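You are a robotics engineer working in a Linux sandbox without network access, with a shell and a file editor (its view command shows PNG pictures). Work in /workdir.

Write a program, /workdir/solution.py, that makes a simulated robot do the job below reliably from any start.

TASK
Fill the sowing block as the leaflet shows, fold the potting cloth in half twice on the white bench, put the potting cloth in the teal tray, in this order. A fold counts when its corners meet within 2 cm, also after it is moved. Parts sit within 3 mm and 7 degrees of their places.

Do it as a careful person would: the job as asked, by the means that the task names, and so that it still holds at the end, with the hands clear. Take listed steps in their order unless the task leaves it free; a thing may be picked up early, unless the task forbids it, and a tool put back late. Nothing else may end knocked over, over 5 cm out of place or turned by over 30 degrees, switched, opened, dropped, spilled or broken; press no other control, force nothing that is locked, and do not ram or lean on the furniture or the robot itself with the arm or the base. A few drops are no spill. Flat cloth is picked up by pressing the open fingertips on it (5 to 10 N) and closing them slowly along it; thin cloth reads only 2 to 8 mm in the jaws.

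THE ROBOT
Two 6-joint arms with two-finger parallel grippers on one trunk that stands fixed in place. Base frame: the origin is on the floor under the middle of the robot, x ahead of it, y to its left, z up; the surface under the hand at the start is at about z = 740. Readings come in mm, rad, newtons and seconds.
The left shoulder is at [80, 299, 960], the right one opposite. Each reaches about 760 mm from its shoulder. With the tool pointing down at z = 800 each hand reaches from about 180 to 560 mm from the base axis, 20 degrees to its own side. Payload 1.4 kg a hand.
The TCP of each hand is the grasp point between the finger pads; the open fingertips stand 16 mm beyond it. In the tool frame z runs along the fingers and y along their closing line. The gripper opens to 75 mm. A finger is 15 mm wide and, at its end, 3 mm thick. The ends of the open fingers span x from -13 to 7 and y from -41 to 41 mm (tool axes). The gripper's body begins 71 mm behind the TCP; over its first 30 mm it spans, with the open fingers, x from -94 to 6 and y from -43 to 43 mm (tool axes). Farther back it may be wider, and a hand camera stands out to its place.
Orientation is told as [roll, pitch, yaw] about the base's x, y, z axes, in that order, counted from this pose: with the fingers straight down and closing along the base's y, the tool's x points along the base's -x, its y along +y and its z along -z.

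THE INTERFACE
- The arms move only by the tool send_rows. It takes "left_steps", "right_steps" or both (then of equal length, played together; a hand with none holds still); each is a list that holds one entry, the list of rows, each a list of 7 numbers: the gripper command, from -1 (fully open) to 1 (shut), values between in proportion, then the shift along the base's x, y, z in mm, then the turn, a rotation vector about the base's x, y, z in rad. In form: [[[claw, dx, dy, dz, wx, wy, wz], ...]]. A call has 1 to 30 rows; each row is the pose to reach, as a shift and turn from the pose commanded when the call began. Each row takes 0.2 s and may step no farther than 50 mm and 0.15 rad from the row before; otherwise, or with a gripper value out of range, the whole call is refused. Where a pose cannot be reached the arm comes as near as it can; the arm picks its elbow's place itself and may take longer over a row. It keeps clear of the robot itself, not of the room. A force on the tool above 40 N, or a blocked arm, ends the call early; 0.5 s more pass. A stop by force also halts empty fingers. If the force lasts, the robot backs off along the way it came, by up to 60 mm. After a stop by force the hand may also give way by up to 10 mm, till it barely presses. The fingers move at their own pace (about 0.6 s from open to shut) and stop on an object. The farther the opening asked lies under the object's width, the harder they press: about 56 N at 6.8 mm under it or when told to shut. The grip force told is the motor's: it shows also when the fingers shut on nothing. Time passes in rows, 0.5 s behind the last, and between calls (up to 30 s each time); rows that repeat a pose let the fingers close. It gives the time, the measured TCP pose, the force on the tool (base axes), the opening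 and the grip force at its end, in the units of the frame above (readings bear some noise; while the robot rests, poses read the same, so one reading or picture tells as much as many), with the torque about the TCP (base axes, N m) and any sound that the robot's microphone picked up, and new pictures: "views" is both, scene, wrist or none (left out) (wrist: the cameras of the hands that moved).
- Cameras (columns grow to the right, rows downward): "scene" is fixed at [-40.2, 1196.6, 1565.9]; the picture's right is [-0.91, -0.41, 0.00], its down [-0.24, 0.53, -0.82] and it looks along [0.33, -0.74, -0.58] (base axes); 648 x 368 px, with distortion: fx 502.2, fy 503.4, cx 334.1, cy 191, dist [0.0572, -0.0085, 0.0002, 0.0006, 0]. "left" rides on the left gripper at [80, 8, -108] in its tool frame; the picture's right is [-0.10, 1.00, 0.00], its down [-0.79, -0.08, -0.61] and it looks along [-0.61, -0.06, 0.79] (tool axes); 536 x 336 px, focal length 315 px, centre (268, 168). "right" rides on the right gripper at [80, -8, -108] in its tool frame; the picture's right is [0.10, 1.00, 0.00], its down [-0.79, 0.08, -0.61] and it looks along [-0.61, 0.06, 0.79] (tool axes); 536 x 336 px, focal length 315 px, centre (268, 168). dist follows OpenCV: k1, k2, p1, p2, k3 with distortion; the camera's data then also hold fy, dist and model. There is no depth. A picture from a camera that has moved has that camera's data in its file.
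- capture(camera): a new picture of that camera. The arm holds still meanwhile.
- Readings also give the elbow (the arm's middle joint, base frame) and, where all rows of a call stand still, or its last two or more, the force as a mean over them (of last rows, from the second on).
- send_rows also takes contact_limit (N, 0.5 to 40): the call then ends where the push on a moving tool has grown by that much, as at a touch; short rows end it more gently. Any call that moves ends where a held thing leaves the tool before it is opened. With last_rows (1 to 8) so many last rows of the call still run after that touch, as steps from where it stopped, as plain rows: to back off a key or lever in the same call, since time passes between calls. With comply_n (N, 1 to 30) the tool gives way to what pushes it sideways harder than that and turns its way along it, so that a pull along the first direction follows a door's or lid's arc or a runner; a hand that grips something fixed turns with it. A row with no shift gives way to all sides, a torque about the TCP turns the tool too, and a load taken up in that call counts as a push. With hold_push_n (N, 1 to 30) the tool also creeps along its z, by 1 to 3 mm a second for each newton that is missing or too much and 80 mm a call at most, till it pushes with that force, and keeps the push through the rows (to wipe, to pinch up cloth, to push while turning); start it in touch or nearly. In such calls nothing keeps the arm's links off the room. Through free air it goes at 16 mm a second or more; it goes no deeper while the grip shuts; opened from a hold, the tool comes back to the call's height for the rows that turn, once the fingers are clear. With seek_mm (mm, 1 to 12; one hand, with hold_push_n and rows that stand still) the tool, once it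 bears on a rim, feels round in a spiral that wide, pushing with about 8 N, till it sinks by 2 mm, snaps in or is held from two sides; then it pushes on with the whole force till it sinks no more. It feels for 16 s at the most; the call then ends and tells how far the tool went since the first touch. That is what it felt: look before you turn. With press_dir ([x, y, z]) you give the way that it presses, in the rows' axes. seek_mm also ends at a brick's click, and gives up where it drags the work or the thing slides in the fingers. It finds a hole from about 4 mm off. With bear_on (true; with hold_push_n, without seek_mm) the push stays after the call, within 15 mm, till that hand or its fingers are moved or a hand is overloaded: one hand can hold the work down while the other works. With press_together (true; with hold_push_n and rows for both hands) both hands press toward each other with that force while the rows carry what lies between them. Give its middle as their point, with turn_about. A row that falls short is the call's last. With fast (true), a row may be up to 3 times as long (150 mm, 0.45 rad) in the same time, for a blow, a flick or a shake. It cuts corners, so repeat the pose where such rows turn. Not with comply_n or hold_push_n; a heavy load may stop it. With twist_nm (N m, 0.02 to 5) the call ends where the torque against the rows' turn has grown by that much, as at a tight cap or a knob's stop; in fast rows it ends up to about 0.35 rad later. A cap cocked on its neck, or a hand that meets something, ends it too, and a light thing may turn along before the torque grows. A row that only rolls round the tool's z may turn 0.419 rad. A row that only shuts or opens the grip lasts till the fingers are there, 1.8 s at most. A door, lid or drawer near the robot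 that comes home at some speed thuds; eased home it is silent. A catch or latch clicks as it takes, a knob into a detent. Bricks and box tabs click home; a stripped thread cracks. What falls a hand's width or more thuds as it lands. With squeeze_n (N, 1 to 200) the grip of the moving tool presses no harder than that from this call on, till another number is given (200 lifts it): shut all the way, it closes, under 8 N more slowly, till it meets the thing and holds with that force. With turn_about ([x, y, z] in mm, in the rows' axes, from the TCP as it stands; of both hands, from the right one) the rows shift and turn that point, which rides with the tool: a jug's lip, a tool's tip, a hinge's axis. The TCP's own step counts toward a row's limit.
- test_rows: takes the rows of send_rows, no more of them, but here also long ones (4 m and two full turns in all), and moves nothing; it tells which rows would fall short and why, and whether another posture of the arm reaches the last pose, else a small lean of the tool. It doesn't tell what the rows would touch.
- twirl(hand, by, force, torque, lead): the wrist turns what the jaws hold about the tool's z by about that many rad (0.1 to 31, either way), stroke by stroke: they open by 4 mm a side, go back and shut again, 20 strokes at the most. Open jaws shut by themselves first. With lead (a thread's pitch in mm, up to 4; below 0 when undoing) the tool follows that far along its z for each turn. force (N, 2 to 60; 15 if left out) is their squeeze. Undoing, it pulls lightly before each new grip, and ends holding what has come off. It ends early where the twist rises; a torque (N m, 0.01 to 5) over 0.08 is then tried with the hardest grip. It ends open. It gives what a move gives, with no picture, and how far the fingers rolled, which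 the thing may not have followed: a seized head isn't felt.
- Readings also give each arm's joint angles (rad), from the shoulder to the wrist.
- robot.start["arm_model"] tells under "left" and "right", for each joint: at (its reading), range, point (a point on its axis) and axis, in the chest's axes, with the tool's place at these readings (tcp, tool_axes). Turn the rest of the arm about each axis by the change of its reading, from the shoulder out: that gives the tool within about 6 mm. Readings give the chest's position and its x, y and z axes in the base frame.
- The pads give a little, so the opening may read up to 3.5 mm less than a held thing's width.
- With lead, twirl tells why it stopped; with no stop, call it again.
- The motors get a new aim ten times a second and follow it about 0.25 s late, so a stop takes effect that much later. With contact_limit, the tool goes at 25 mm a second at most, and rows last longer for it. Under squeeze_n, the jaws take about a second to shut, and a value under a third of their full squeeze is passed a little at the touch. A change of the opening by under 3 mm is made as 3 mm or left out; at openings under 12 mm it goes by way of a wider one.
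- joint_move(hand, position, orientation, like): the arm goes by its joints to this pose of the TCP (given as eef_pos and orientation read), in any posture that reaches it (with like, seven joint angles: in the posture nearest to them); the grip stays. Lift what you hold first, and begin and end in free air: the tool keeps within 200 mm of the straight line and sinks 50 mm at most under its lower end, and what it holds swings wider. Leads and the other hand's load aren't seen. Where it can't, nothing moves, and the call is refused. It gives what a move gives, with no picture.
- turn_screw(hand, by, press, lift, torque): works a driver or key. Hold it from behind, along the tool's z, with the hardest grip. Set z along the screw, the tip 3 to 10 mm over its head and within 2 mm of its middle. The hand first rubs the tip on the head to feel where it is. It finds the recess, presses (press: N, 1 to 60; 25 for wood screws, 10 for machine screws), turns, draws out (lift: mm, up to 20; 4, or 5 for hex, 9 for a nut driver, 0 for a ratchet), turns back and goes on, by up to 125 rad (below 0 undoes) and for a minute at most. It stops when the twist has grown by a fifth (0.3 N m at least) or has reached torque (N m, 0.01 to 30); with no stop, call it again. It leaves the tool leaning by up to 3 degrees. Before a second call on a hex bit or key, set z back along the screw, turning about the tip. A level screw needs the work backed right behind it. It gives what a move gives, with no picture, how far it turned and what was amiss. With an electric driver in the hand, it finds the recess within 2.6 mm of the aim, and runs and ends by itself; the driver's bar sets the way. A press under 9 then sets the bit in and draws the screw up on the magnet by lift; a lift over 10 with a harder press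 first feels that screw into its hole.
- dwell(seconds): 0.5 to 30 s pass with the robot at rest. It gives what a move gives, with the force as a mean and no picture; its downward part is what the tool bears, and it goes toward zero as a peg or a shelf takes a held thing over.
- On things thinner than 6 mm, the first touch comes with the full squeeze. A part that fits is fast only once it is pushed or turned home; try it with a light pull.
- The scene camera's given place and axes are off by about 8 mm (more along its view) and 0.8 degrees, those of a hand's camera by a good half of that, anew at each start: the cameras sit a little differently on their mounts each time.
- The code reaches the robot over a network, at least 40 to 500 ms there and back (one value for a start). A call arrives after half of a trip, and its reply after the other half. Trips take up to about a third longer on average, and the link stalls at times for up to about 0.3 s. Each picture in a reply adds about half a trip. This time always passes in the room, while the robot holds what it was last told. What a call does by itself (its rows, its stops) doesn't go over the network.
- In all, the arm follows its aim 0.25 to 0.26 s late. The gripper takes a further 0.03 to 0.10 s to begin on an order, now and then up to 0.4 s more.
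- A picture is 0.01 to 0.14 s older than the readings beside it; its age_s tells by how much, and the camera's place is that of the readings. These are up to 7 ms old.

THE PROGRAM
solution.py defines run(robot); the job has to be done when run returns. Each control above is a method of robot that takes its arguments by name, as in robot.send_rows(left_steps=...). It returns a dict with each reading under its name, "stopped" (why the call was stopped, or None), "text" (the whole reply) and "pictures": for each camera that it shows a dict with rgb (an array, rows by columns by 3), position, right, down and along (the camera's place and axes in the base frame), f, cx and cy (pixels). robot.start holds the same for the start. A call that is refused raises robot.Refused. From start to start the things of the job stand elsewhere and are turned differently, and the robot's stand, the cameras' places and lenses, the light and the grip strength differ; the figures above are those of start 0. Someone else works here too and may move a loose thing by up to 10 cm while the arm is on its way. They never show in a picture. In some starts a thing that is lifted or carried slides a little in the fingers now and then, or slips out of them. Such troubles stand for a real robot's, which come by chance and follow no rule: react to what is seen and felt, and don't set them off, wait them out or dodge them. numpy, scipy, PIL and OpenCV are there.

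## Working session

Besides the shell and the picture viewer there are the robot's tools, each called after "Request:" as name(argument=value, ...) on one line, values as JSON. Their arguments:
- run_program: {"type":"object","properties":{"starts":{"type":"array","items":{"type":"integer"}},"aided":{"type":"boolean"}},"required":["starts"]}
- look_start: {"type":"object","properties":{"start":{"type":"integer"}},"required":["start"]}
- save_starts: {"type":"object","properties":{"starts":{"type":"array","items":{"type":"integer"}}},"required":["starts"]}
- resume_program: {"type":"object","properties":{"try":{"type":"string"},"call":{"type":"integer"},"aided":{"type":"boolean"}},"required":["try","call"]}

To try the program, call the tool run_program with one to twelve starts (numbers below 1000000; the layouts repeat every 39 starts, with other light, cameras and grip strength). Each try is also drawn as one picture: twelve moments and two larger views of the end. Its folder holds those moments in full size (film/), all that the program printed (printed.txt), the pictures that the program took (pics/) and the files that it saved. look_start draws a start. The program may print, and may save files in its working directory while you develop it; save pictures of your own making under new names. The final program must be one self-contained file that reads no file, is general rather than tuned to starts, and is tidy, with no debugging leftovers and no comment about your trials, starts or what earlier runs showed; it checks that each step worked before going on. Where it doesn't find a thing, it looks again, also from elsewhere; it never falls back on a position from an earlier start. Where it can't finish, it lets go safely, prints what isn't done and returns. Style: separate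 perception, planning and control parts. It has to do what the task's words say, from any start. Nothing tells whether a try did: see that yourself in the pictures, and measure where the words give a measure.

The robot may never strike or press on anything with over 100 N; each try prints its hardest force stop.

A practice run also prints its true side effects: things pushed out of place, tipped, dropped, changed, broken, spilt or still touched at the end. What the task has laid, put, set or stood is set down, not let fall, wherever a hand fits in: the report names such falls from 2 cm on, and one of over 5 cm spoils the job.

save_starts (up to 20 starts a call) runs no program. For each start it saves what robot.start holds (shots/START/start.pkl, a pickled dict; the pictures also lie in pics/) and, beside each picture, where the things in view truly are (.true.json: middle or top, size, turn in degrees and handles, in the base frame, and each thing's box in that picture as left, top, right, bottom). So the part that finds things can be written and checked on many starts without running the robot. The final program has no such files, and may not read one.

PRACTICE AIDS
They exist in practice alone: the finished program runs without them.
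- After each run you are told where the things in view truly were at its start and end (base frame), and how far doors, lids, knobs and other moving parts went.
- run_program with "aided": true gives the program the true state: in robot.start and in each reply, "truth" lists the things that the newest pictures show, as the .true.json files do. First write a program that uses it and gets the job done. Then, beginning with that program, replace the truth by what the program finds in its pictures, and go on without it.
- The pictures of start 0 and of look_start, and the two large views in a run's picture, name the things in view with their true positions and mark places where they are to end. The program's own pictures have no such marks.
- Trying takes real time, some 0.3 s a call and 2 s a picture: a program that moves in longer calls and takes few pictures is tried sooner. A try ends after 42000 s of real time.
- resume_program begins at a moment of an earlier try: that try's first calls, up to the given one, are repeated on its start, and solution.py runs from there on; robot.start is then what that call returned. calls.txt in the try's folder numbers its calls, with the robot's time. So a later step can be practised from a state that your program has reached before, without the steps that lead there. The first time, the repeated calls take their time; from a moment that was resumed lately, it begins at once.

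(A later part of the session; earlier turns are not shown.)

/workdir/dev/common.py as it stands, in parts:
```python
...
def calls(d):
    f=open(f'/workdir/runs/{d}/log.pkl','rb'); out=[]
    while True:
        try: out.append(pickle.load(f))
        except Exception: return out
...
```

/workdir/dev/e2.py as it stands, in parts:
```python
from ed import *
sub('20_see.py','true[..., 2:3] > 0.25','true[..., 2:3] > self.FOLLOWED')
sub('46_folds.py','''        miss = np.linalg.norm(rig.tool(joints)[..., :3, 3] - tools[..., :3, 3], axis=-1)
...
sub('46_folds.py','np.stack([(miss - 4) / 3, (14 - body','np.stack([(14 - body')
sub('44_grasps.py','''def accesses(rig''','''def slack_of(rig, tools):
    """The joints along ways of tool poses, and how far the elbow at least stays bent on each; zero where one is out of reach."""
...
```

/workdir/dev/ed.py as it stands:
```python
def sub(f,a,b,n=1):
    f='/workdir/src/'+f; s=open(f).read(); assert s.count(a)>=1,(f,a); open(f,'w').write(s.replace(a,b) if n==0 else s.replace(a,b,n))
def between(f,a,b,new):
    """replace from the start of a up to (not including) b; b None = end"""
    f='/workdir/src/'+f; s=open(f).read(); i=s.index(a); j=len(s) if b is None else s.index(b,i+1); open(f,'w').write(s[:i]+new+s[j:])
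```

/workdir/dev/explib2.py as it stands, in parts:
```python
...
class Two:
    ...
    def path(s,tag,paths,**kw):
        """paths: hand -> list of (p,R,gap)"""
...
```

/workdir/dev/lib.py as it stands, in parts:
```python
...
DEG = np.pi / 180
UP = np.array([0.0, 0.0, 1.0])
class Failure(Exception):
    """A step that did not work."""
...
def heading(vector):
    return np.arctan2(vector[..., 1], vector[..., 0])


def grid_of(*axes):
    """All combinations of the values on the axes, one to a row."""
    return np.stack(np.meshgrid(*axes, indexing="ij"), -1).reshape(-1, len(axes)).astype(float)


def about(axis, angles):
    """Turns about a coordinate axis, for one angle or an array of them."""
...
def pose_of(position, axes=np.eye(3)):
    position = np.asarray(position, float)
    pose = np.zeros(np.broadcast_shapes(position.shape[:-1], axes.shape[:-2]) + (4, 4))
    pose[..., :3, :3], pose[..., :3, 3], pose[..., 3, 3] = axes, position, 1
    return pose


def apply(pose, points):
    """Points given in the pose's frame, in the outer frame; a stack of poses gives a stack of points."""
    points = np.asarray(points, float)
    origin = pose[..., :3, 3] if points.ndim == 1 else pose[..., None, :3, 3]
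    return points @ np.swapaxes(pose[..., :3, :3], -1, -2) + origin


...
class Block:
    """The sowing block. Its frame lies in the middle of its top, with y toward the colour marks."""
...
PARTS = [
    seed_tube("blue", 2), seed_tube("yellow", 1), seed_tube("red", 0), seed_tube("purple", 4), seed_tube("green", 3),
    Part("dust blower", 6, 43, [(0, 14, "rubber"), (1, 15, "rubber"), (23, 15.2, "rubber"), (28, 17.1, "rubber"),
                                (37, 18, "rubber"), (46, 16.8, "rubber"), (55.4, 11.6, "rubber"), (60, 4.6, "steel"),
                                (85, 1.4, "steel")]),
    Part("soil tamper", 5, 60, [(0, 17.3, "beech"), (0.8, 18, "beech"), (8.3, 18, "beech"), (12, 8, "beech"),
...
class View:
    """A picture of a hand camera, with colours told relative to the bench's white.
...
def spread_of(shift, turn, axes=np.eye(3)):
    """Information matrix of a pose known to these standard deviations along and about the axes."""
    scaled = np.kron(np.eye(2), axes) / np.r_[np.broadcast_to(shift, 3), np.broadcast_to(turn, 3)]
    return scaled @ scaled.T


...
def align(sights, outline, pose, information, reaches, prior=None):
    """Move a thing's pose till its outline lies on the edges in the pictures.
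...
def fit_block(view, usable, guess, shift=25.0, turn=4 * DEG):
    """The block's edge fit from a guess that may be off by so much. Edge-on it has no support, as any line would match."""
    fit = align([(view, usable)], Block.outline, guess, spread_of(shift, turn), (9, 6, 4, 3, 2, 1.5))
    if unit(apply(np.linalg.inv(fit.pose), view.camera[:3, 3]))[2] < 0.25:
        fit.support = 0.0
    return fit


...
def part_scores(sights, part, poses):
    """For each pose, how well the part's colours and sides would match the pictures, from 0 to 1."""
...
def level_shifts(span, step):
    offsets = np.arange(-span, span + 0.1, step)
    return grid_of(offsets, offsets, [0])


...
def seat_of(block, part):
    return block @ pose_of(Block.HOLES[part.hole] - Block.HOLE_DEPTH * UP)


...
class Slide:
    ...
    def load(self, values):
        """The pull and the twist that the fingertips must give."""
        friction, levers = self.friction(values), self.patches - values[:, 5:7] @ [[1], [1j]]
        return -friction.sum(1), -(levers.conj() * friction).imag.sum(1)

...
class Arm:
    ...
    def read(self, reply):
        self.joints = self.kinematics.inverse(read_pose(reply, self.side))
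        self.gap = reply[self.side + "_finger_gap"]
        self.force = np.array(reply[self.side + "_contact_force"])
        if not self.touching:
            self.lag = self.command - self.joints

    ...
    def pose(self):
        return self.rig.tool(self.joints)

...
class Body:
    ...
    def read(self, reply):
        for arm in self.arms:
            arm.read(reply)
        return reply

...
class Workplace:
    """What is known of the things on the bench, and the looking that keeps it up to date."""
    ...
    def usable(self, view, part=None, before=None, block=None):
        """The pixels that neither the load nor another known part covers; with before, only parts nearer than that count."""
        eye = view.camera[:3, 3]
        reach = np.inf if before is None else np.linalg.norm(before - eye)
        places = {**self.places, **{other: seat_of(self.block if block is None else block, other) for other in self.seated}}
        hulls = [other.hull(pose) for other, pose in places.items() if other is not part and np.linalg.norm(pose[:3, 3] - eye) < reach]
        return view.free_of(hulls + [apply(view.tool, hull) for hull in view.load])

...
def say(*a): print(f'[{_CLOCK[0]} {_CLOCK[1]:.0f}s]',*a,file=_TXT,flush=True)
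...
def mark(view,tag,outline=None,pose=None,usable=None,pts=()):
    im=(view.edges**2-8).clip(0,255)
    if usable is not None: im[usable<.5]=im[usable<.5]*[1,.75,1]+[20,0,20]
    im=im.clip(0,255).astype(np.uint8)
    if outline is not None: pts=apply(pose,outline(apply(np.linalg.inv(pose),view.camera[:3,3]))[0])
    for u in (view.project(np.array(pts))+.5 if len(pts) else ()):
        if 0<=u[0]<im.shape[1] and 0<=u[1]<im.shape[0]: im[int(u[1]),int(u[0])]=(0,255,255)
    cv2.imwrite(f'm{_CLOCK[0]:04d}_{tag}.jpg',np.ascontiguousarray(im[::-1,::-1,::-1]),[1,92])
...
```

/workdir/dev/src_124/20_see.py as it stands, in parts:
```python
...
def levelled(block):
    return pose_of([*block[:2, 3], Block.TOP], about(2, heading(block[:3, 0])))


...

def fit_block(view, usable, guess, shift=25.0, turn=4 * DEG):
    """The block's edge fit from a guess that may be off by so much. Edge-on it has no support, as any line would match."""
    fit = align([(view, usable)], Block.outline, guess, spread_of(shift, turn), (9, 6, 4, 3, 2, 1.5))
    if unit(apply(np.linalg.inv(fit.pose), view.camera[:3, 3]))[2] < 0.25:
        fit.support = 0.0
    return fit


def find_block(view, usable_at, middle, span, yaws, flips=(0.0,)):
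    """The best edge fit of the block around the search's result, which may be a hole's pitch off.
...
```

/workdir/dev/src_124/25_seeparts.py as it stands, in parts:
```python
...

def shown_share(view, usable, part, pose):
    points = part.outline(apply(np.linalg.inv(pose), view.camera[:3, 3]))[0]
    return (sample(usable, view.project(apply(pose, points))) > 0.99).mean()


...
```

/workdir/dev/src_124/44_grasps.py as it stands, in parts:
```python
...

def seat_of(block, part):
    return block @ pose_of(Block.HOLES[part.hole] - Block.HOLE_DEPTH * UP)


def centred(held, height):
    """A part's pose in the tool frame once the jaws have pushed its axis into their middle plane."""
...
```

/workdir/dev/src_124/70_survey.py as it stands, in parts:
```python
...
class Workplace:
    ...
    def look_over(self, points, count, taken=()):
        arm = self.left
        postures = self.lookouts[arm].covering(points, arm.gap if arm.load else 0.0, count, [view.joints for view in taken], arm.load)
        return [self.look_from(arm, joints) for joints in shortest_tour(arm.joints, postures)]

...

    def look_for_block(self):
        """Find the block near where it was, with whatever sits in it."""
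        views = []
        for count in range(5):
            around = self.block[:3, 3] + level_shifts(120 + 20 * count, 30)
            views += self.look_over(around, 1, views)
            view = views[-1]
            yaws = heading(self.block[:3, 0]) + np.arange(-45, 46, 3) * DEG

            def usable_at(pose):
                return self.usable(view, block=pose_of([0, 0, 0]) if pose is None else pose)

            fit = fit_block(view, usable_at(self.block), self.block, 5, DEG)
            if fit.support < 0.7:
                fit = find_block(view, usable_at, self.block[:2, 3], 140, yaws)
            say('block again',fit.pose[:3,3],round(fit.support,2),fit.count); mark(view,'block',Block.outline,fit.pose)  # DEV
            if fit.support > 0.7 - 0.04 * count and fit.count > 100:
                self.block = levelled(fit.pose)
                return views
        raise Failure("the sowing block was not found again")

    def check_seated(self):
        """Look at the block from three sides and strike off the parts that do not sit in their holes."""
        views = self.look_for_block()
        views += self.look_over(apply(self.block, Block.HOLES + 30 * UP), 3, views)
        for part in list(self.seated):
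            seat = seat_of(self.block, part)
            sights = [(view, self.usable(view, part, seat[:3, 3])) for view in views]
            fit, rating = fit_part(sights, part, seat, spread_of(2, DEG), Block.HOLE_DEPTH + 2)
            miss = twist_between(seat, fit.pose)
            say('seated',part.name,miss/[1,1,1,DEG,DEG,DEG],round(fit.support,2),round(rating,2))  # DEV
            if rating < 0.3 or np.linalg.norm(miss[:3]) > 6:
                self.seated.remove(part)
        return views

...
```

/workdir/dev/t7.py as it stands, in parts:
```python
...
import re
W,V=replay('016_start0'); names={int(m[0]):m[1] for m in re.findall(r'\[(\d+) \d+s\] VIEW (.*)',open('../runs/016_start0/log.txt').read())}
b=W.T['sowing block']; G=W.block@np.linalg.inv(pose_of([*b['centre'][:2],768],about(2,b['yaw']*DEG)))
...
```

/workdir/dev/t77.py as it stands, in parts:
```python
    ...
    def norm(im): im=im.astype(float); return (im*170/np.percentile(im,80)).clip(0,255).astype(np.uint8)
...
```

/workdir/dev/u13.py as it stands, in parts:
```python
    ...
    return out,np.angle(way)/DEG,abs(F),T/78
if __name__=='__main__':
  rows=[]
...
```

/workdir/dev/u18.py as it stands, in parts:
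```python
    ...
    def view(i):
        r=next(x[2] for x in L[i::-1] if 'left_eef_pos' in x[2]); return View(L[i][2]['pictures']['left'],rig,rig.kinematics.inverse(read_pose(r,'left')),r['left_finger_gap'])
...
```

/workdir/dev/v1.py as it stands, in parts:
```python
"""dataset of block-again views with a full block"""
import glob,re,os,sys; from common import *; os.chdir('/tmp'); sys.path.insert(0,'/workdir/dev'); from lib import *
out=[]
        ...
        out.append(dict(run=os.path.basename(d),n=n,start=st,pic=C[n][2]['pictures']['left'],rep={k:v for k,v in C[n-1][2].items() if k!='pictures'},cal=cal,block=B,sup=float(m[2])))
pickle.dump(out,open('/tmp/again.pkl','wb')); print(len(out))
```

```bash
cd /workdir/dev; cat > v2.py <<'E'
import os,sys,time; from common import *; os.chdir('/tmp'); sys.path.insert(0,'/workdir/dev'); from lib import *
D=pickle.load(open('/tmp/again.pkl','rb'))
def setup(e):
    class R: start=e['start']
    W=Workplace(R()); a=W.left; a.rig.errors,a.rig.mount=e['cal']; a.read(e['rep']); W.block=e['block']; W.seated=list(PARTS)
    return W,View(e['pic'],a.rig,a.joints,a.gap)
def by_parts(sights, parts, block, span, yaws):
    cell = 4.0
    offsets = np.arange(-(span + 110) // cell, (span + 110) // cell + 1) * cell
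    spots = grid_of(block[0, 3] + offsets, block[1, 3] + offsets, [Block.TOP - Block.HOLE_DEPTH])
    guesses = np.concatenate([pose_of(block[:3, 3] + level_shifts(span, cell), about(2, yaw)) for yaw in yaws])
    total = 0
    for part in parts:
        scores = cv2.dilate(part_scores(sights, part, pose_of(spots)).reshape(len(offsets), -1), np.ones((2, 2)))
        cells = np.rint((apply(guesses, Block.HOLES[part.hole]) - spots[0]) / cell).astype(int)
        total = total + scores[cells[:, 0], cells[:, 1]]
    return guesses[total.argmax()], total.max()/len(parts)
if __name__=='__main__':
  rng=np.random.default_rng(0)
  for e in D:
    if e['sup']>0.72 and rng.random()<0.85: continue
    W,v=setup(e); B=W.block; u=W.usable(v)
    def rep(f): return '%.2f/%d d%.0f p%.2f'%(f.support,f.count,np.linalg.norm((f.pose-B)[:3,3]),np.mean([part_scores([(v,v.free)],p,seat_of(f.pose,p)[None])[0] for p in PARTS]))
    f0=fit_block(v,u,B,5,DEG); f1=align([(v,u)],Block.outline,B,spread_of([3,3,1],0.5*DEG),(4,3,2,1.5))
    t=time.time(); g,s=by_parts([(v,v.free)],PARTS,B@pose_of([31,-22,0]),140,heading(B[:3,0])+np.arange(-44,46,3)*DEG); t=time.time()-t
    f2=fit_block(v,W.usable(v,block=g),g,[4,4,1],[.3*DEG,.3*DEG,2*DEG])
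    print(e['run'][:3],e['run'][9:],e['sup'],'|',rep(f0),'|',rep(f1),'| g%.0f %.2f'%(np.linalg.norm((g-B)[:3,3]),s),rep(f2),'%.1fs'%t)
E
python3 v2.py
```

```text
100 156 0.25 | 0.65/175 d2 p0.50 | 0.66/175 d2 p0.50 | g6 0.54 0.62/180 d2 p0.50 0.6s
100 156 0.64 | 0.58/209 d1 p0.47 | 0.74/214 d1 p0.49 | g7 0.55 0.70/240 d1 p0.49 0.8s
100 162 0.55 | 0.68/142 d3 p0.47 | 0.68/140 d2 p0.47 | g11 0.52 0.59/238 d3 p0.46 0.9s
100 171 0.73 | 0.74/197 d1 p0.49 | 0.74/194 d0 p0.50 | g8 0.52 0.68/219 d1 p0.49 0.9s
100 180 0.85 | 0.87/240 d1 p0.51 | 0.88/240 d1 p0.51 | g7 0.55 0.87/268 d1 p0.51 0.9s
100 182 0.66 | 0.98/186 d1 p0.38 | 0.97/186 d1 p0.38 | g7 0.43 0.94/195 d1 p0.38 0.8s
117 274 0.75 | 0.76/206 d0 p0.52 | 0.76/206 d0 p0.52 | g7 0.55 0.75/224 d0 p0.52 1.0s
117 280 0.15 | 0.91/198 d2 p0.48 | 0.91/198 d2 p0.48 | g5 0.53 0.86/222 d2 p0.48 0.9s
117 282 0.74 | 0.74/135 d0 p0.37 | 0.74/134 d0 p0.37 | g12 0.41 0.62/191 d0 p0.37 0.7s
117 301 0.6 | 0.42/230 d1 p0.43 | 0.89/233 d1 p0.43 | g7 0.50 0.85/253 d2 p0.42 0.8s
119 315 0.49 | 0.91/112 d2 p0.44 | 0.90/111 d3 p0.44 | g5 0.49 0.80/136 d3 p0.44 0.7s
119 320 0.75 | 0.78/218 d0 p0.46 | 0.78/217 d0 p0.46 | g7 0.49 0.78/237 d0 p0.46 0.9s
119 323 0.21 | 0.66/188 d4 p0.47 | 0.65/188 d4 p0.47 | g9 0.52 0.59/196 d4 p0.48 0.8s
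119 323 0.81 | 0.74/176 d0 p0.41 | 0.82/175 d0 p0.41 | g9 0.46 0.77/214 d0 p0.41 0.5s
119 325 0.51 | 0.63/205 d3 p0.42 | 0.86/209 d3 p0.43 | g5 0.50 0.81/247 d2 p0.43 0.6s
119 334 0.17 | 0.63/169 d3 p0.51 | 0.90/168 d2 p0.51 | g4 0.56 0.88/179 d2 p0.51 0.5s
119 334 0.08 | 0.62/203 d1 p0.49 | 0.87/202 d1 p0.49 | g10 0.53 0.47/214 d12 p0.33 0.6s
120 335 0.2 | 0.94/224 d2 p0.47 | 0.94/225 d2 p0.47 | g7 0.51 0.90/239 d2 p0.47 0.8s
120 336 0.45 | 0.34/330 d9 p0.32 | 0.68/283 d1 p0.47 | g9 0.52 0.31/302 d6 p0.46 0.8s
120 338 0.98 | 0.98/182 d0 p0.41 | 0.98/182 d0 p0.40 | g10 0.45 0.55/271 d14 p0.18 0.6s
120 339 0.88 | 0.87/166 d0 p0.48 | 0.89/166 d0 p0.48 | g9 0.51 0.78/252 d1 p0.48 1.1s
120 341 0.39 | 0.73/226 d0 p0.53 | 0.73/226 d0 p0.53 | g6 0.58 0.75/260 d0 p0.53 0.8s
120 341 0.7 | 0.72/231 d0 p0.43 | 0.72/231 d0 p0.43 | g2 0.46 0.72/243 d0 p0.43 0.9s
120 345 0.54 | 0.40/248 d4 p0.44 | 0.78/250 d1 p0.50 | g4 0.54 0.75/249 d1 p0.50 0.9s
120 347 0.12 | 0.67/230 d3 p0.52 | 0.68/231 d3 p0.52 | g5 0.55 0.67/232 d3 p0.52 0.9s
120 347 0.22 | 0.71/157 d2 p0.47 | 0.69/157 d2 p0.47 | g9 0.50 0.63/185 d1 p0.47 0.9s
120 348 0.55 | 0.59/273 d4 p0.50 | 0.68/280 d4 p0.50 | g6 0.54 0.66/257 d4 p0.50 0.7s
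129 349 0.61 | 0.53/245 d3 p0.46 | 0.85/246 d2 p0.47 | g7 0.51 0.79/268 d2 p0.47 0.8s
129 349 0.85 | 0.84/145 d0 p0.49 | 0.84/145 d0 p0.49 | g9 0.52 0.70/180 d1 p0.49 0.8s
129 350 0.59 | 0.62/250 d4 p0.38 | 0.75/256 d1 p0.40 | g10 0.47 0.60/243 d6 p0.43 0.6s
129 351 0.39 | 0.34/182 d2 p0.46 | 0.70/181 d2 p0.46 | g7 0.52 0.61/255 d2 p0.46 0.6s
129 351 0.54 | 0.29/163 d11 p0.25 | 0.65/144 d1 p0.29 | g10 0.34 0.44/190 d11 p0.24 0.8s
129 356 0.99 | 0.99/148 d0 p0.40 | 0.99/149 d0 p0.40 | g5 0.46 0.98/168 d0 p0.40 0.8s
129 357 0.72 | 0.70/181 d0 p0.53 | 0.70/181 d0 p0.53 | g6 0.56 0.70/233 d0 p0.53 0.7s
129 358 0.25 | 0.70/221 d3 p0.44 | 0.70/221 d3 p0.44 | g8 0.50 0.67/241 d3 p0.44 0.6s
129 358 0.71 | 0.69/163 d0 p0.32 | 0.69/164 d0 p0.32 | g11 0.38 0.14/159 d7 p0.30 0.7s
130 364 0.53 | 0.62/191 d2 p0.43 | 0.72/195 d2 p0.43 | g5 0.49 0.71/214 d2 p0.43 0.7s
130 364 0.22 | 0.70/184 d2 p0.45 | 0.70/184 d2 p0.45 | g3 0.48 0.68/187 d2 p0.45 0.7s
130 366 0.71 | 0.72/203 d1 p0.45 | 0.72/200 d0 p0.46 | g8 0.51 0.68/219 d1 p0.46 0.6s
130 368 0.53 | 0.50/212 d2 p0.38 | 0.91/219 d0 p0.44 | g7 0.49 0.80/257 d0 p0.44 0.6s
130 372 0.66 | 0.56/245 d4 p0.49 | 0.76/257 d4 p0.51 | g5 0.56 0.75/259 d4 p0.51 0.6s
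130 379 0.71 | 0.51/233 d0 p0.44 | 0.75/231 d0 p0.44 | g7 0.49 0.72/246 d0 p0.44 0.5s
130 379 0.22 | 0.45/234 d4 p0.39 | 0.71/234 d1 p0.43 | g10 0.48 0.68/240 d1 p0.43 0.6s
130 379 0.27 | 0.72/161 d1 p0.51 | 0.71/161 d1 p0.51 | g6 0.56 0.67/181 d1 p0.51 0.6s
130 379 0.24 | 1.00/126 d2 p0.38 | 1.00/126 d1 p0.38 | g10 0.41 1.00/149 d2 p0.38 0.7s
130 379 0.55 | 0.34/214 d4 p0.22 | 0.77/215 d1 p0.30 | g2 0.37 0.77/212 d1 p0.30 0.5s
130 379 0.18 | 0.92/116 d1 p0.22 | 0.92/115 d1 p0.22 | g5 0.26 0.86/125 d1 p0.22 0.5s
130 390 0.42 | 0.62/209 d1 p0.45 | 0.92/213 d1 p0.45 | g7 0.51 0.86/243 d1 p0.45 0.5s
```

```bash
cd /workdir/dev; grep -n "fit_block" ../src/*.py | cut -c1-170; cat > /tmp/e1.py <<'E'
from ed import *
sub('20_see.py','def fit_block(view, usable, guess, shift=25.0, turn=4 * DEG):','def fit_block(view, usable, guess, shift=25.0, turn=4 * DEG, reaches=(9, 6, 4, 3, 2, 1.5)):')
sub('20_see.py','spread_of(shift, turn), (9, 6, 4, 3, 2, 1.5))','spread_of(shift, turn), reaches)')
sub('44_grasps.py','''def seat_of(block, part):
    return block @ pose_of(Block.HOLES[part.hole] - Block.HOLE_DEPTH * UP)


''','')
open('/workdir/src/12_parts.py','a').write('''

def seat_of(block, part):
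    return block @ pose_of(Block.HOLES[part.hole] - Block.HOLE_DEPTH * UP)
''')
sub('25_seeparts.py','def shown_share(','''def seat_scores(view, parts, blocks):
    """For each pose of the block, how well these parts would match the picture in their holes, in all."""
    return sum((part_scores([(view, view.free)], part, seat_of(blocks, part)) for part in parts), np.zeros(len(blocks)))


def search_by_parts(view, parts, block, span):
    """The likeliest level pose of the block within span of this one, going by the parts that sit in it."""
    for reach, step, turn in ((span, 5, 4 * DEG), (6, 1, 0.5 * DEG)):
        bests = []
        for yaw in heading(block[:3, 0]) + np.arange(-10, 11) * turn:
            guesses = pose_of(block[:3, 3] + level_shifts(reach, step), about(2, yaw))
            bests.append(guesses[seat_scores(view, parts, guesses).argmax()])
        block = bests[seat_scores(view, parts, np.array(bests)).argmax()]
    return block


def shown_share(''')
between('70_survey.py','    def look_for_block(self):','    def check_seated(self):','''    def refind_block(self, view):
        """The best fit of the block near where it was. The parts in it hide its holes, but show where these are."""
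        def usable_at(pose):
            return self.usable(view, block=pose_of([0, 0, 0]) if pose is None else pose)

        yaws = heading(self.block[:3, 0]) + np.arange(-45, 46, 3) * DEG
        guesses = self.block, levelled(find_block(view, usable_at, self.block[:2, 3], 140, yaws).pose), search_by_parts(view, self.seated, self.block, 140)
        fits = [fit_block(view, usable_at(guess), guess, [3, 3, 1], 0.5 * DEG, (4, 3, 2, 1.5)) for guess in guesses]
        return max(fits, key=lambda fit: fit.support * min(fit.count / 150, 1) + seat_scores(view, self.seated, fit.pose[None])[0] / 8)

    def look_for_block(self):
        """Find the block again; a new place must show in two pictures. Gives the pictures."""
        views, places = [], [self.block]
        for count in range(7):
            views += self.look_over(self.block[:3, 3] + level_shifts(120 + 15 * count, 30), 1, views)
            fit = self.refind_block(views[-1])
            say('block again',fit.pose[:3,3],round(fit.support,2),fit.count); mark(views[-1],'block',Block.outline,fit.pose)  # DEV
            if fit.support > 0.64 - 0.02 * count and fit.count > 100:
                if any(np.abs(apply(fit.pose, Block.CORNERS) - apply(place, Block.CORNERS)).max() < 7 for place in places):
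                    self.block = levelled(fit.pose)
                    return views
                places.append(fit.pose)
        raise Failure("the sowing block was not found again")

''')
E
PYTHONPATH=. python3 /tmp/e1.py; ./build.sh y1.py; cat > v3.py <<'E'
from v2 import *
rng=np.random.default_rng(0); k=int(sys.argv[1])
for e in D[k::2]:
    W,v=setup(e); B=W.block; o=[]
    for move in (0,1):
        a=rng.random()*7; W.block=pose_of(B[:3,3]+(rng.uniform(20,100) if move else 2)*np.array([np.cos(a),np.sin(a),0]),about(2,rng.uniform(-30,30)*DEG*(move+.01))@B[:3,:3])
        t=time.time(); f=W.refind_block(v); t=time.time()-t
        o.append((f.support,f.count,np.abs(apply(f.pose,Block.CORNERS)-apply(B,Block.CORNERS)).max()))
    if min(o[0][0],o[1][0])<.64 or max(o[0][2],o[1][2])>5: print(e['run'],e['sup'],np.array(o).ravel(),'%.1fs'%t,flush=True)
E
export OMP_NUM_THREADS=1 OPENBLAS_NUM_THREADS=1; (timeout 560 python3 v3.py 0 > /tmp/a0 2>&1 & timeout 560 python3 v3.py 1 > /tmp/a1 2>&1; wait); cat /tmp/a0 /tmp/a1
```

```text
../src/20_see.py:201:def fit_block(view, usable, guess, shift=25.0, turn=4 * DEG):
../src/20_see.py:216:    return max((fit_block(view, usable_at(guess), guess) for guess in guesses), key=lambda fit: fit.support * min(fit.count, 200))
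../src/70_survey.py:42:                yield fit_block(view, view.free, self.block)
../src/70_survey.py:172:            fit = fit_block(view, usable_at(self.block), self.block, 5, DEG)
../src/70_survey.py:216:    def refit_block(self, view):
../src/70_survey.py:219:        fit = fit_block(view, usable, self.block, [2, 2, 0.4], np.array([0.15, 0.15, 0.5]) * DEG)
../src/74_fill.py:114:            goal = shifted(seat_of(workplace.refit_block(view), part), aim) if in_hole else place
117_start280 0.81 [  0.8  206.     0.49   0.56 222.     7.43] 6.1s
119_start323 0.21 [  0.6  194.     3.82   0.6  197.     3.76] 6.2s
120_start345 0.54 [  0.77 257.     0.55   0.58 243.     4.13] 7.1s
120_start346 0.75 [  0.71 167.     0.52   0.53 188.     4.76] 6.6s
129_start350 0.59 [  0.75 261.     0.47   0.61 249.     5.66] 6.9s
129_start355 0.87 [  0.87 239.     1.49   0.4  234.     6.78] 7.3s
100_start156 0.25 [  0.64 187.     1.92   0.62 184.     2.04] 6.5s
100_start162 0.55 [  0.68 153.     2.09   0.59 176.     2.14] 6.1s
119_start315 0.83 [  0.59 138.     0.76   0.49 140.     5.85] 4.8s
120_start335 0.2 [  0.95 223.     2.42   0.74 222.     5.6 ] 4.7s
120_start337 0.84 [  0.85 216.     0.18   0.67 209.     5.7 ] 4.6s
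129_start351 0.54 [  0.65 143.     1.18   0.53 146.     3.68] 6.7s
129_start359 0.83 [  0.83 145.     0.4    0.37 139.     8.2 ] 6.7s
```

```bash
cd /workdir/dev; cat > v4.py <<'E'
from v2 import *
import glob,re
rng=np.random.default_rng(0); k=int(sys.argv[1]); N=0
for f in sorted(glob.glob('/workdir/runs/1[23]?_*/cal.pkl'))[k::2][:14]:
    d=os.path.dirname(f)
    if not os.path.exists(d+'/log.pkl'): continue
    t=open(d+'/log.txt').read()
    if 'TROUBLE' in t or 'stay 1' in t or '] put ' not in t: continue
    C=calls(os.path.basename(d)); c=pickle.load(open(f,'rb')); B=c['block']
    ns=[(int(m[1]),0) for m in re.finditer(r'\[(\d+) \d+s\] block 0',t)][1:7:4]
    ns+=[(int(m[1]),i) for i,m in enumerate(re.finditer(r'\] put .*\n(?:.*held.*\n|.*slid.*\n)*\[(\d+) \d+s\]   block',t))][1:8:3]
    for n,cnt in ns:
        e=dict(start=C[0][2],pic=C[n][2]['pictures']['left'],rep=C[n-1][2],cal=c['rigs']['left'],block=B)
        W,v=setup(e); W.seated=PARTS[:cnt]; a=rng.random()*7
        W.block=pose_of(B[:3,3]+rng.uniform(20,100)*np.array([np.cos(a),np.sin(a),0]),about(2,rng.uniform(-30,30)*DEG)@B[:3,:3])
        g=W.refind_block(v); o=(g.support,g.count,np.abs(apply(g.pose,Block.CORNERS)-apply(B,Block.CORNERS)).max()); N+=1
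        if o[0]<.7 or o[2]>4: print(d[-12:],n,cnt,np.array(o),flush=True)
print(N)
E
export OMP_NUM_THREADS=1 OPENBLAS_NUM_THREADS=1; (timeout 560 python3 v4.py 0 > /tmp/a0 2>&1 & timeout 560 python3 v4.py 1 > /tmp/a1 2>&1; wait); cat /tmp/a0 /tmp/a1
```

```text
120_start343 320 7 [  0.67 269.     4.33]
60
45
```

```bash
cd /workdir/dev; grep "TROUBLE\|SETBACK" ../runs/1[123]?_*/log.txt | sed 's/..\/runs\///; s/\/log.txt//; s/start//' | grep -v "^117_273\|^119_324" | cut -c1-110 | tail -40; grep -h "^\[[0-9 s]*\]   block " ../runs/1[23]?_*/log.txt | awk '{print $(NF-1)}' | sort -n | awk '{a[NR]=$1} END{print NR, a[1],a[2],a[3],a[int(NR*.01)],a[int(NR*.05)],a[int(NR*.25)],a[int(NR*.5)]}'
```

```text
117_274:[590 1006s] SETBACK the fold is not in the fingers
117_274:[621 1056s] SETBACK the fold is not in the fingers
117_274:[653 1110s] SETBACK the fold is not in the fingers
117_279:[242 391s] TROUBLE the soil tamper is not where it was
117_279:[625 1076s] SETBACK the fold is not in the fingers
117_287:[242 384s] TROUBLE the soil tamper is not where it was
117_287:[634 1076s] SETBACK the fold is not in the fingers
117_287:[666 1128s] SETBACK the fold is not in the fingers
117_287:[698 1180s] SETBACK the fold is not in the fingers
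117_287:[732 1233s] SETBACK the fold is not in the fingers
117_288:[667 1292s] SETBACK the fold is not in the fingers
117_288:[698 1350s] SETBACK the fold is not in the fingers
117_288:[731 1411s] SETBACK the fold is not in the fingers
117_288:[764 1470s] SETBACK the fold is not in the fingers
117_288:[796 1530s] SETBACK the fold is not in the fingers
117_288:[827 1588s] SETBACK the fold is not in the fingers
117_288:[858 1646s] SETBACK the fold is not in the fingers
117_288:[890 1704s] SETBACK the fold is not in the fingers
117_288:[921 1760s] SETBACK the fold is not in the fingers
117_291:[584 1076s] SETBACK the fold is not in the fingers
117_291:[616 1132s] SETBACK the fold is not in the fingers
120_337:[644 1348s] SETBACK the fold is not in the fingers
120_338:[358 542s] TROUBLE the place of the leaf brush is out of reach
120_338:[677 1088s] SETBACK the fold is not in the fingers
120_338:[708 1136s] SETBACK the fold is not in the fingers
120_338:[739 1185s] SETBACK the fold is not in the fingers
120_341:[261 500s] TROUBLE the soil tamper does not go into its hole
120_343:[620 1069s] SETBACK the fold is not in the fingers
120_345:[607 1146s] SETBACK the fold is not in the fingers
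129_352:[147 316s] TROUBLE the red seed tube does not go into its hole
129_352:[267 527s] TROUBLE the soil tamper is not where it was
129_355:[278 424s] TROUBLE the soil tamper does not go into its hole
129_355:[295 449s] TROUBLE the soil tamper does not go into its hole
129_355:[309 474s] TROUBLE the soil tamper does not go into its hole
129_381:[385 612s] TROUBLE the leaf brush does not go into its hole
130_366:[149 246s] TROUBLE the red seed tube does not go into its hole
130_368:[357 587s] TROUBLE the dropper bottle does not go into its hole
130_377:[301 450s] TROUBLE the seedling dibber does not go into its hole
130_379:[446 874s] TROUBLE the blue seed tube was not found
740 0.48 0.59 0.6 0.64 0.74 0.85 0.91
```

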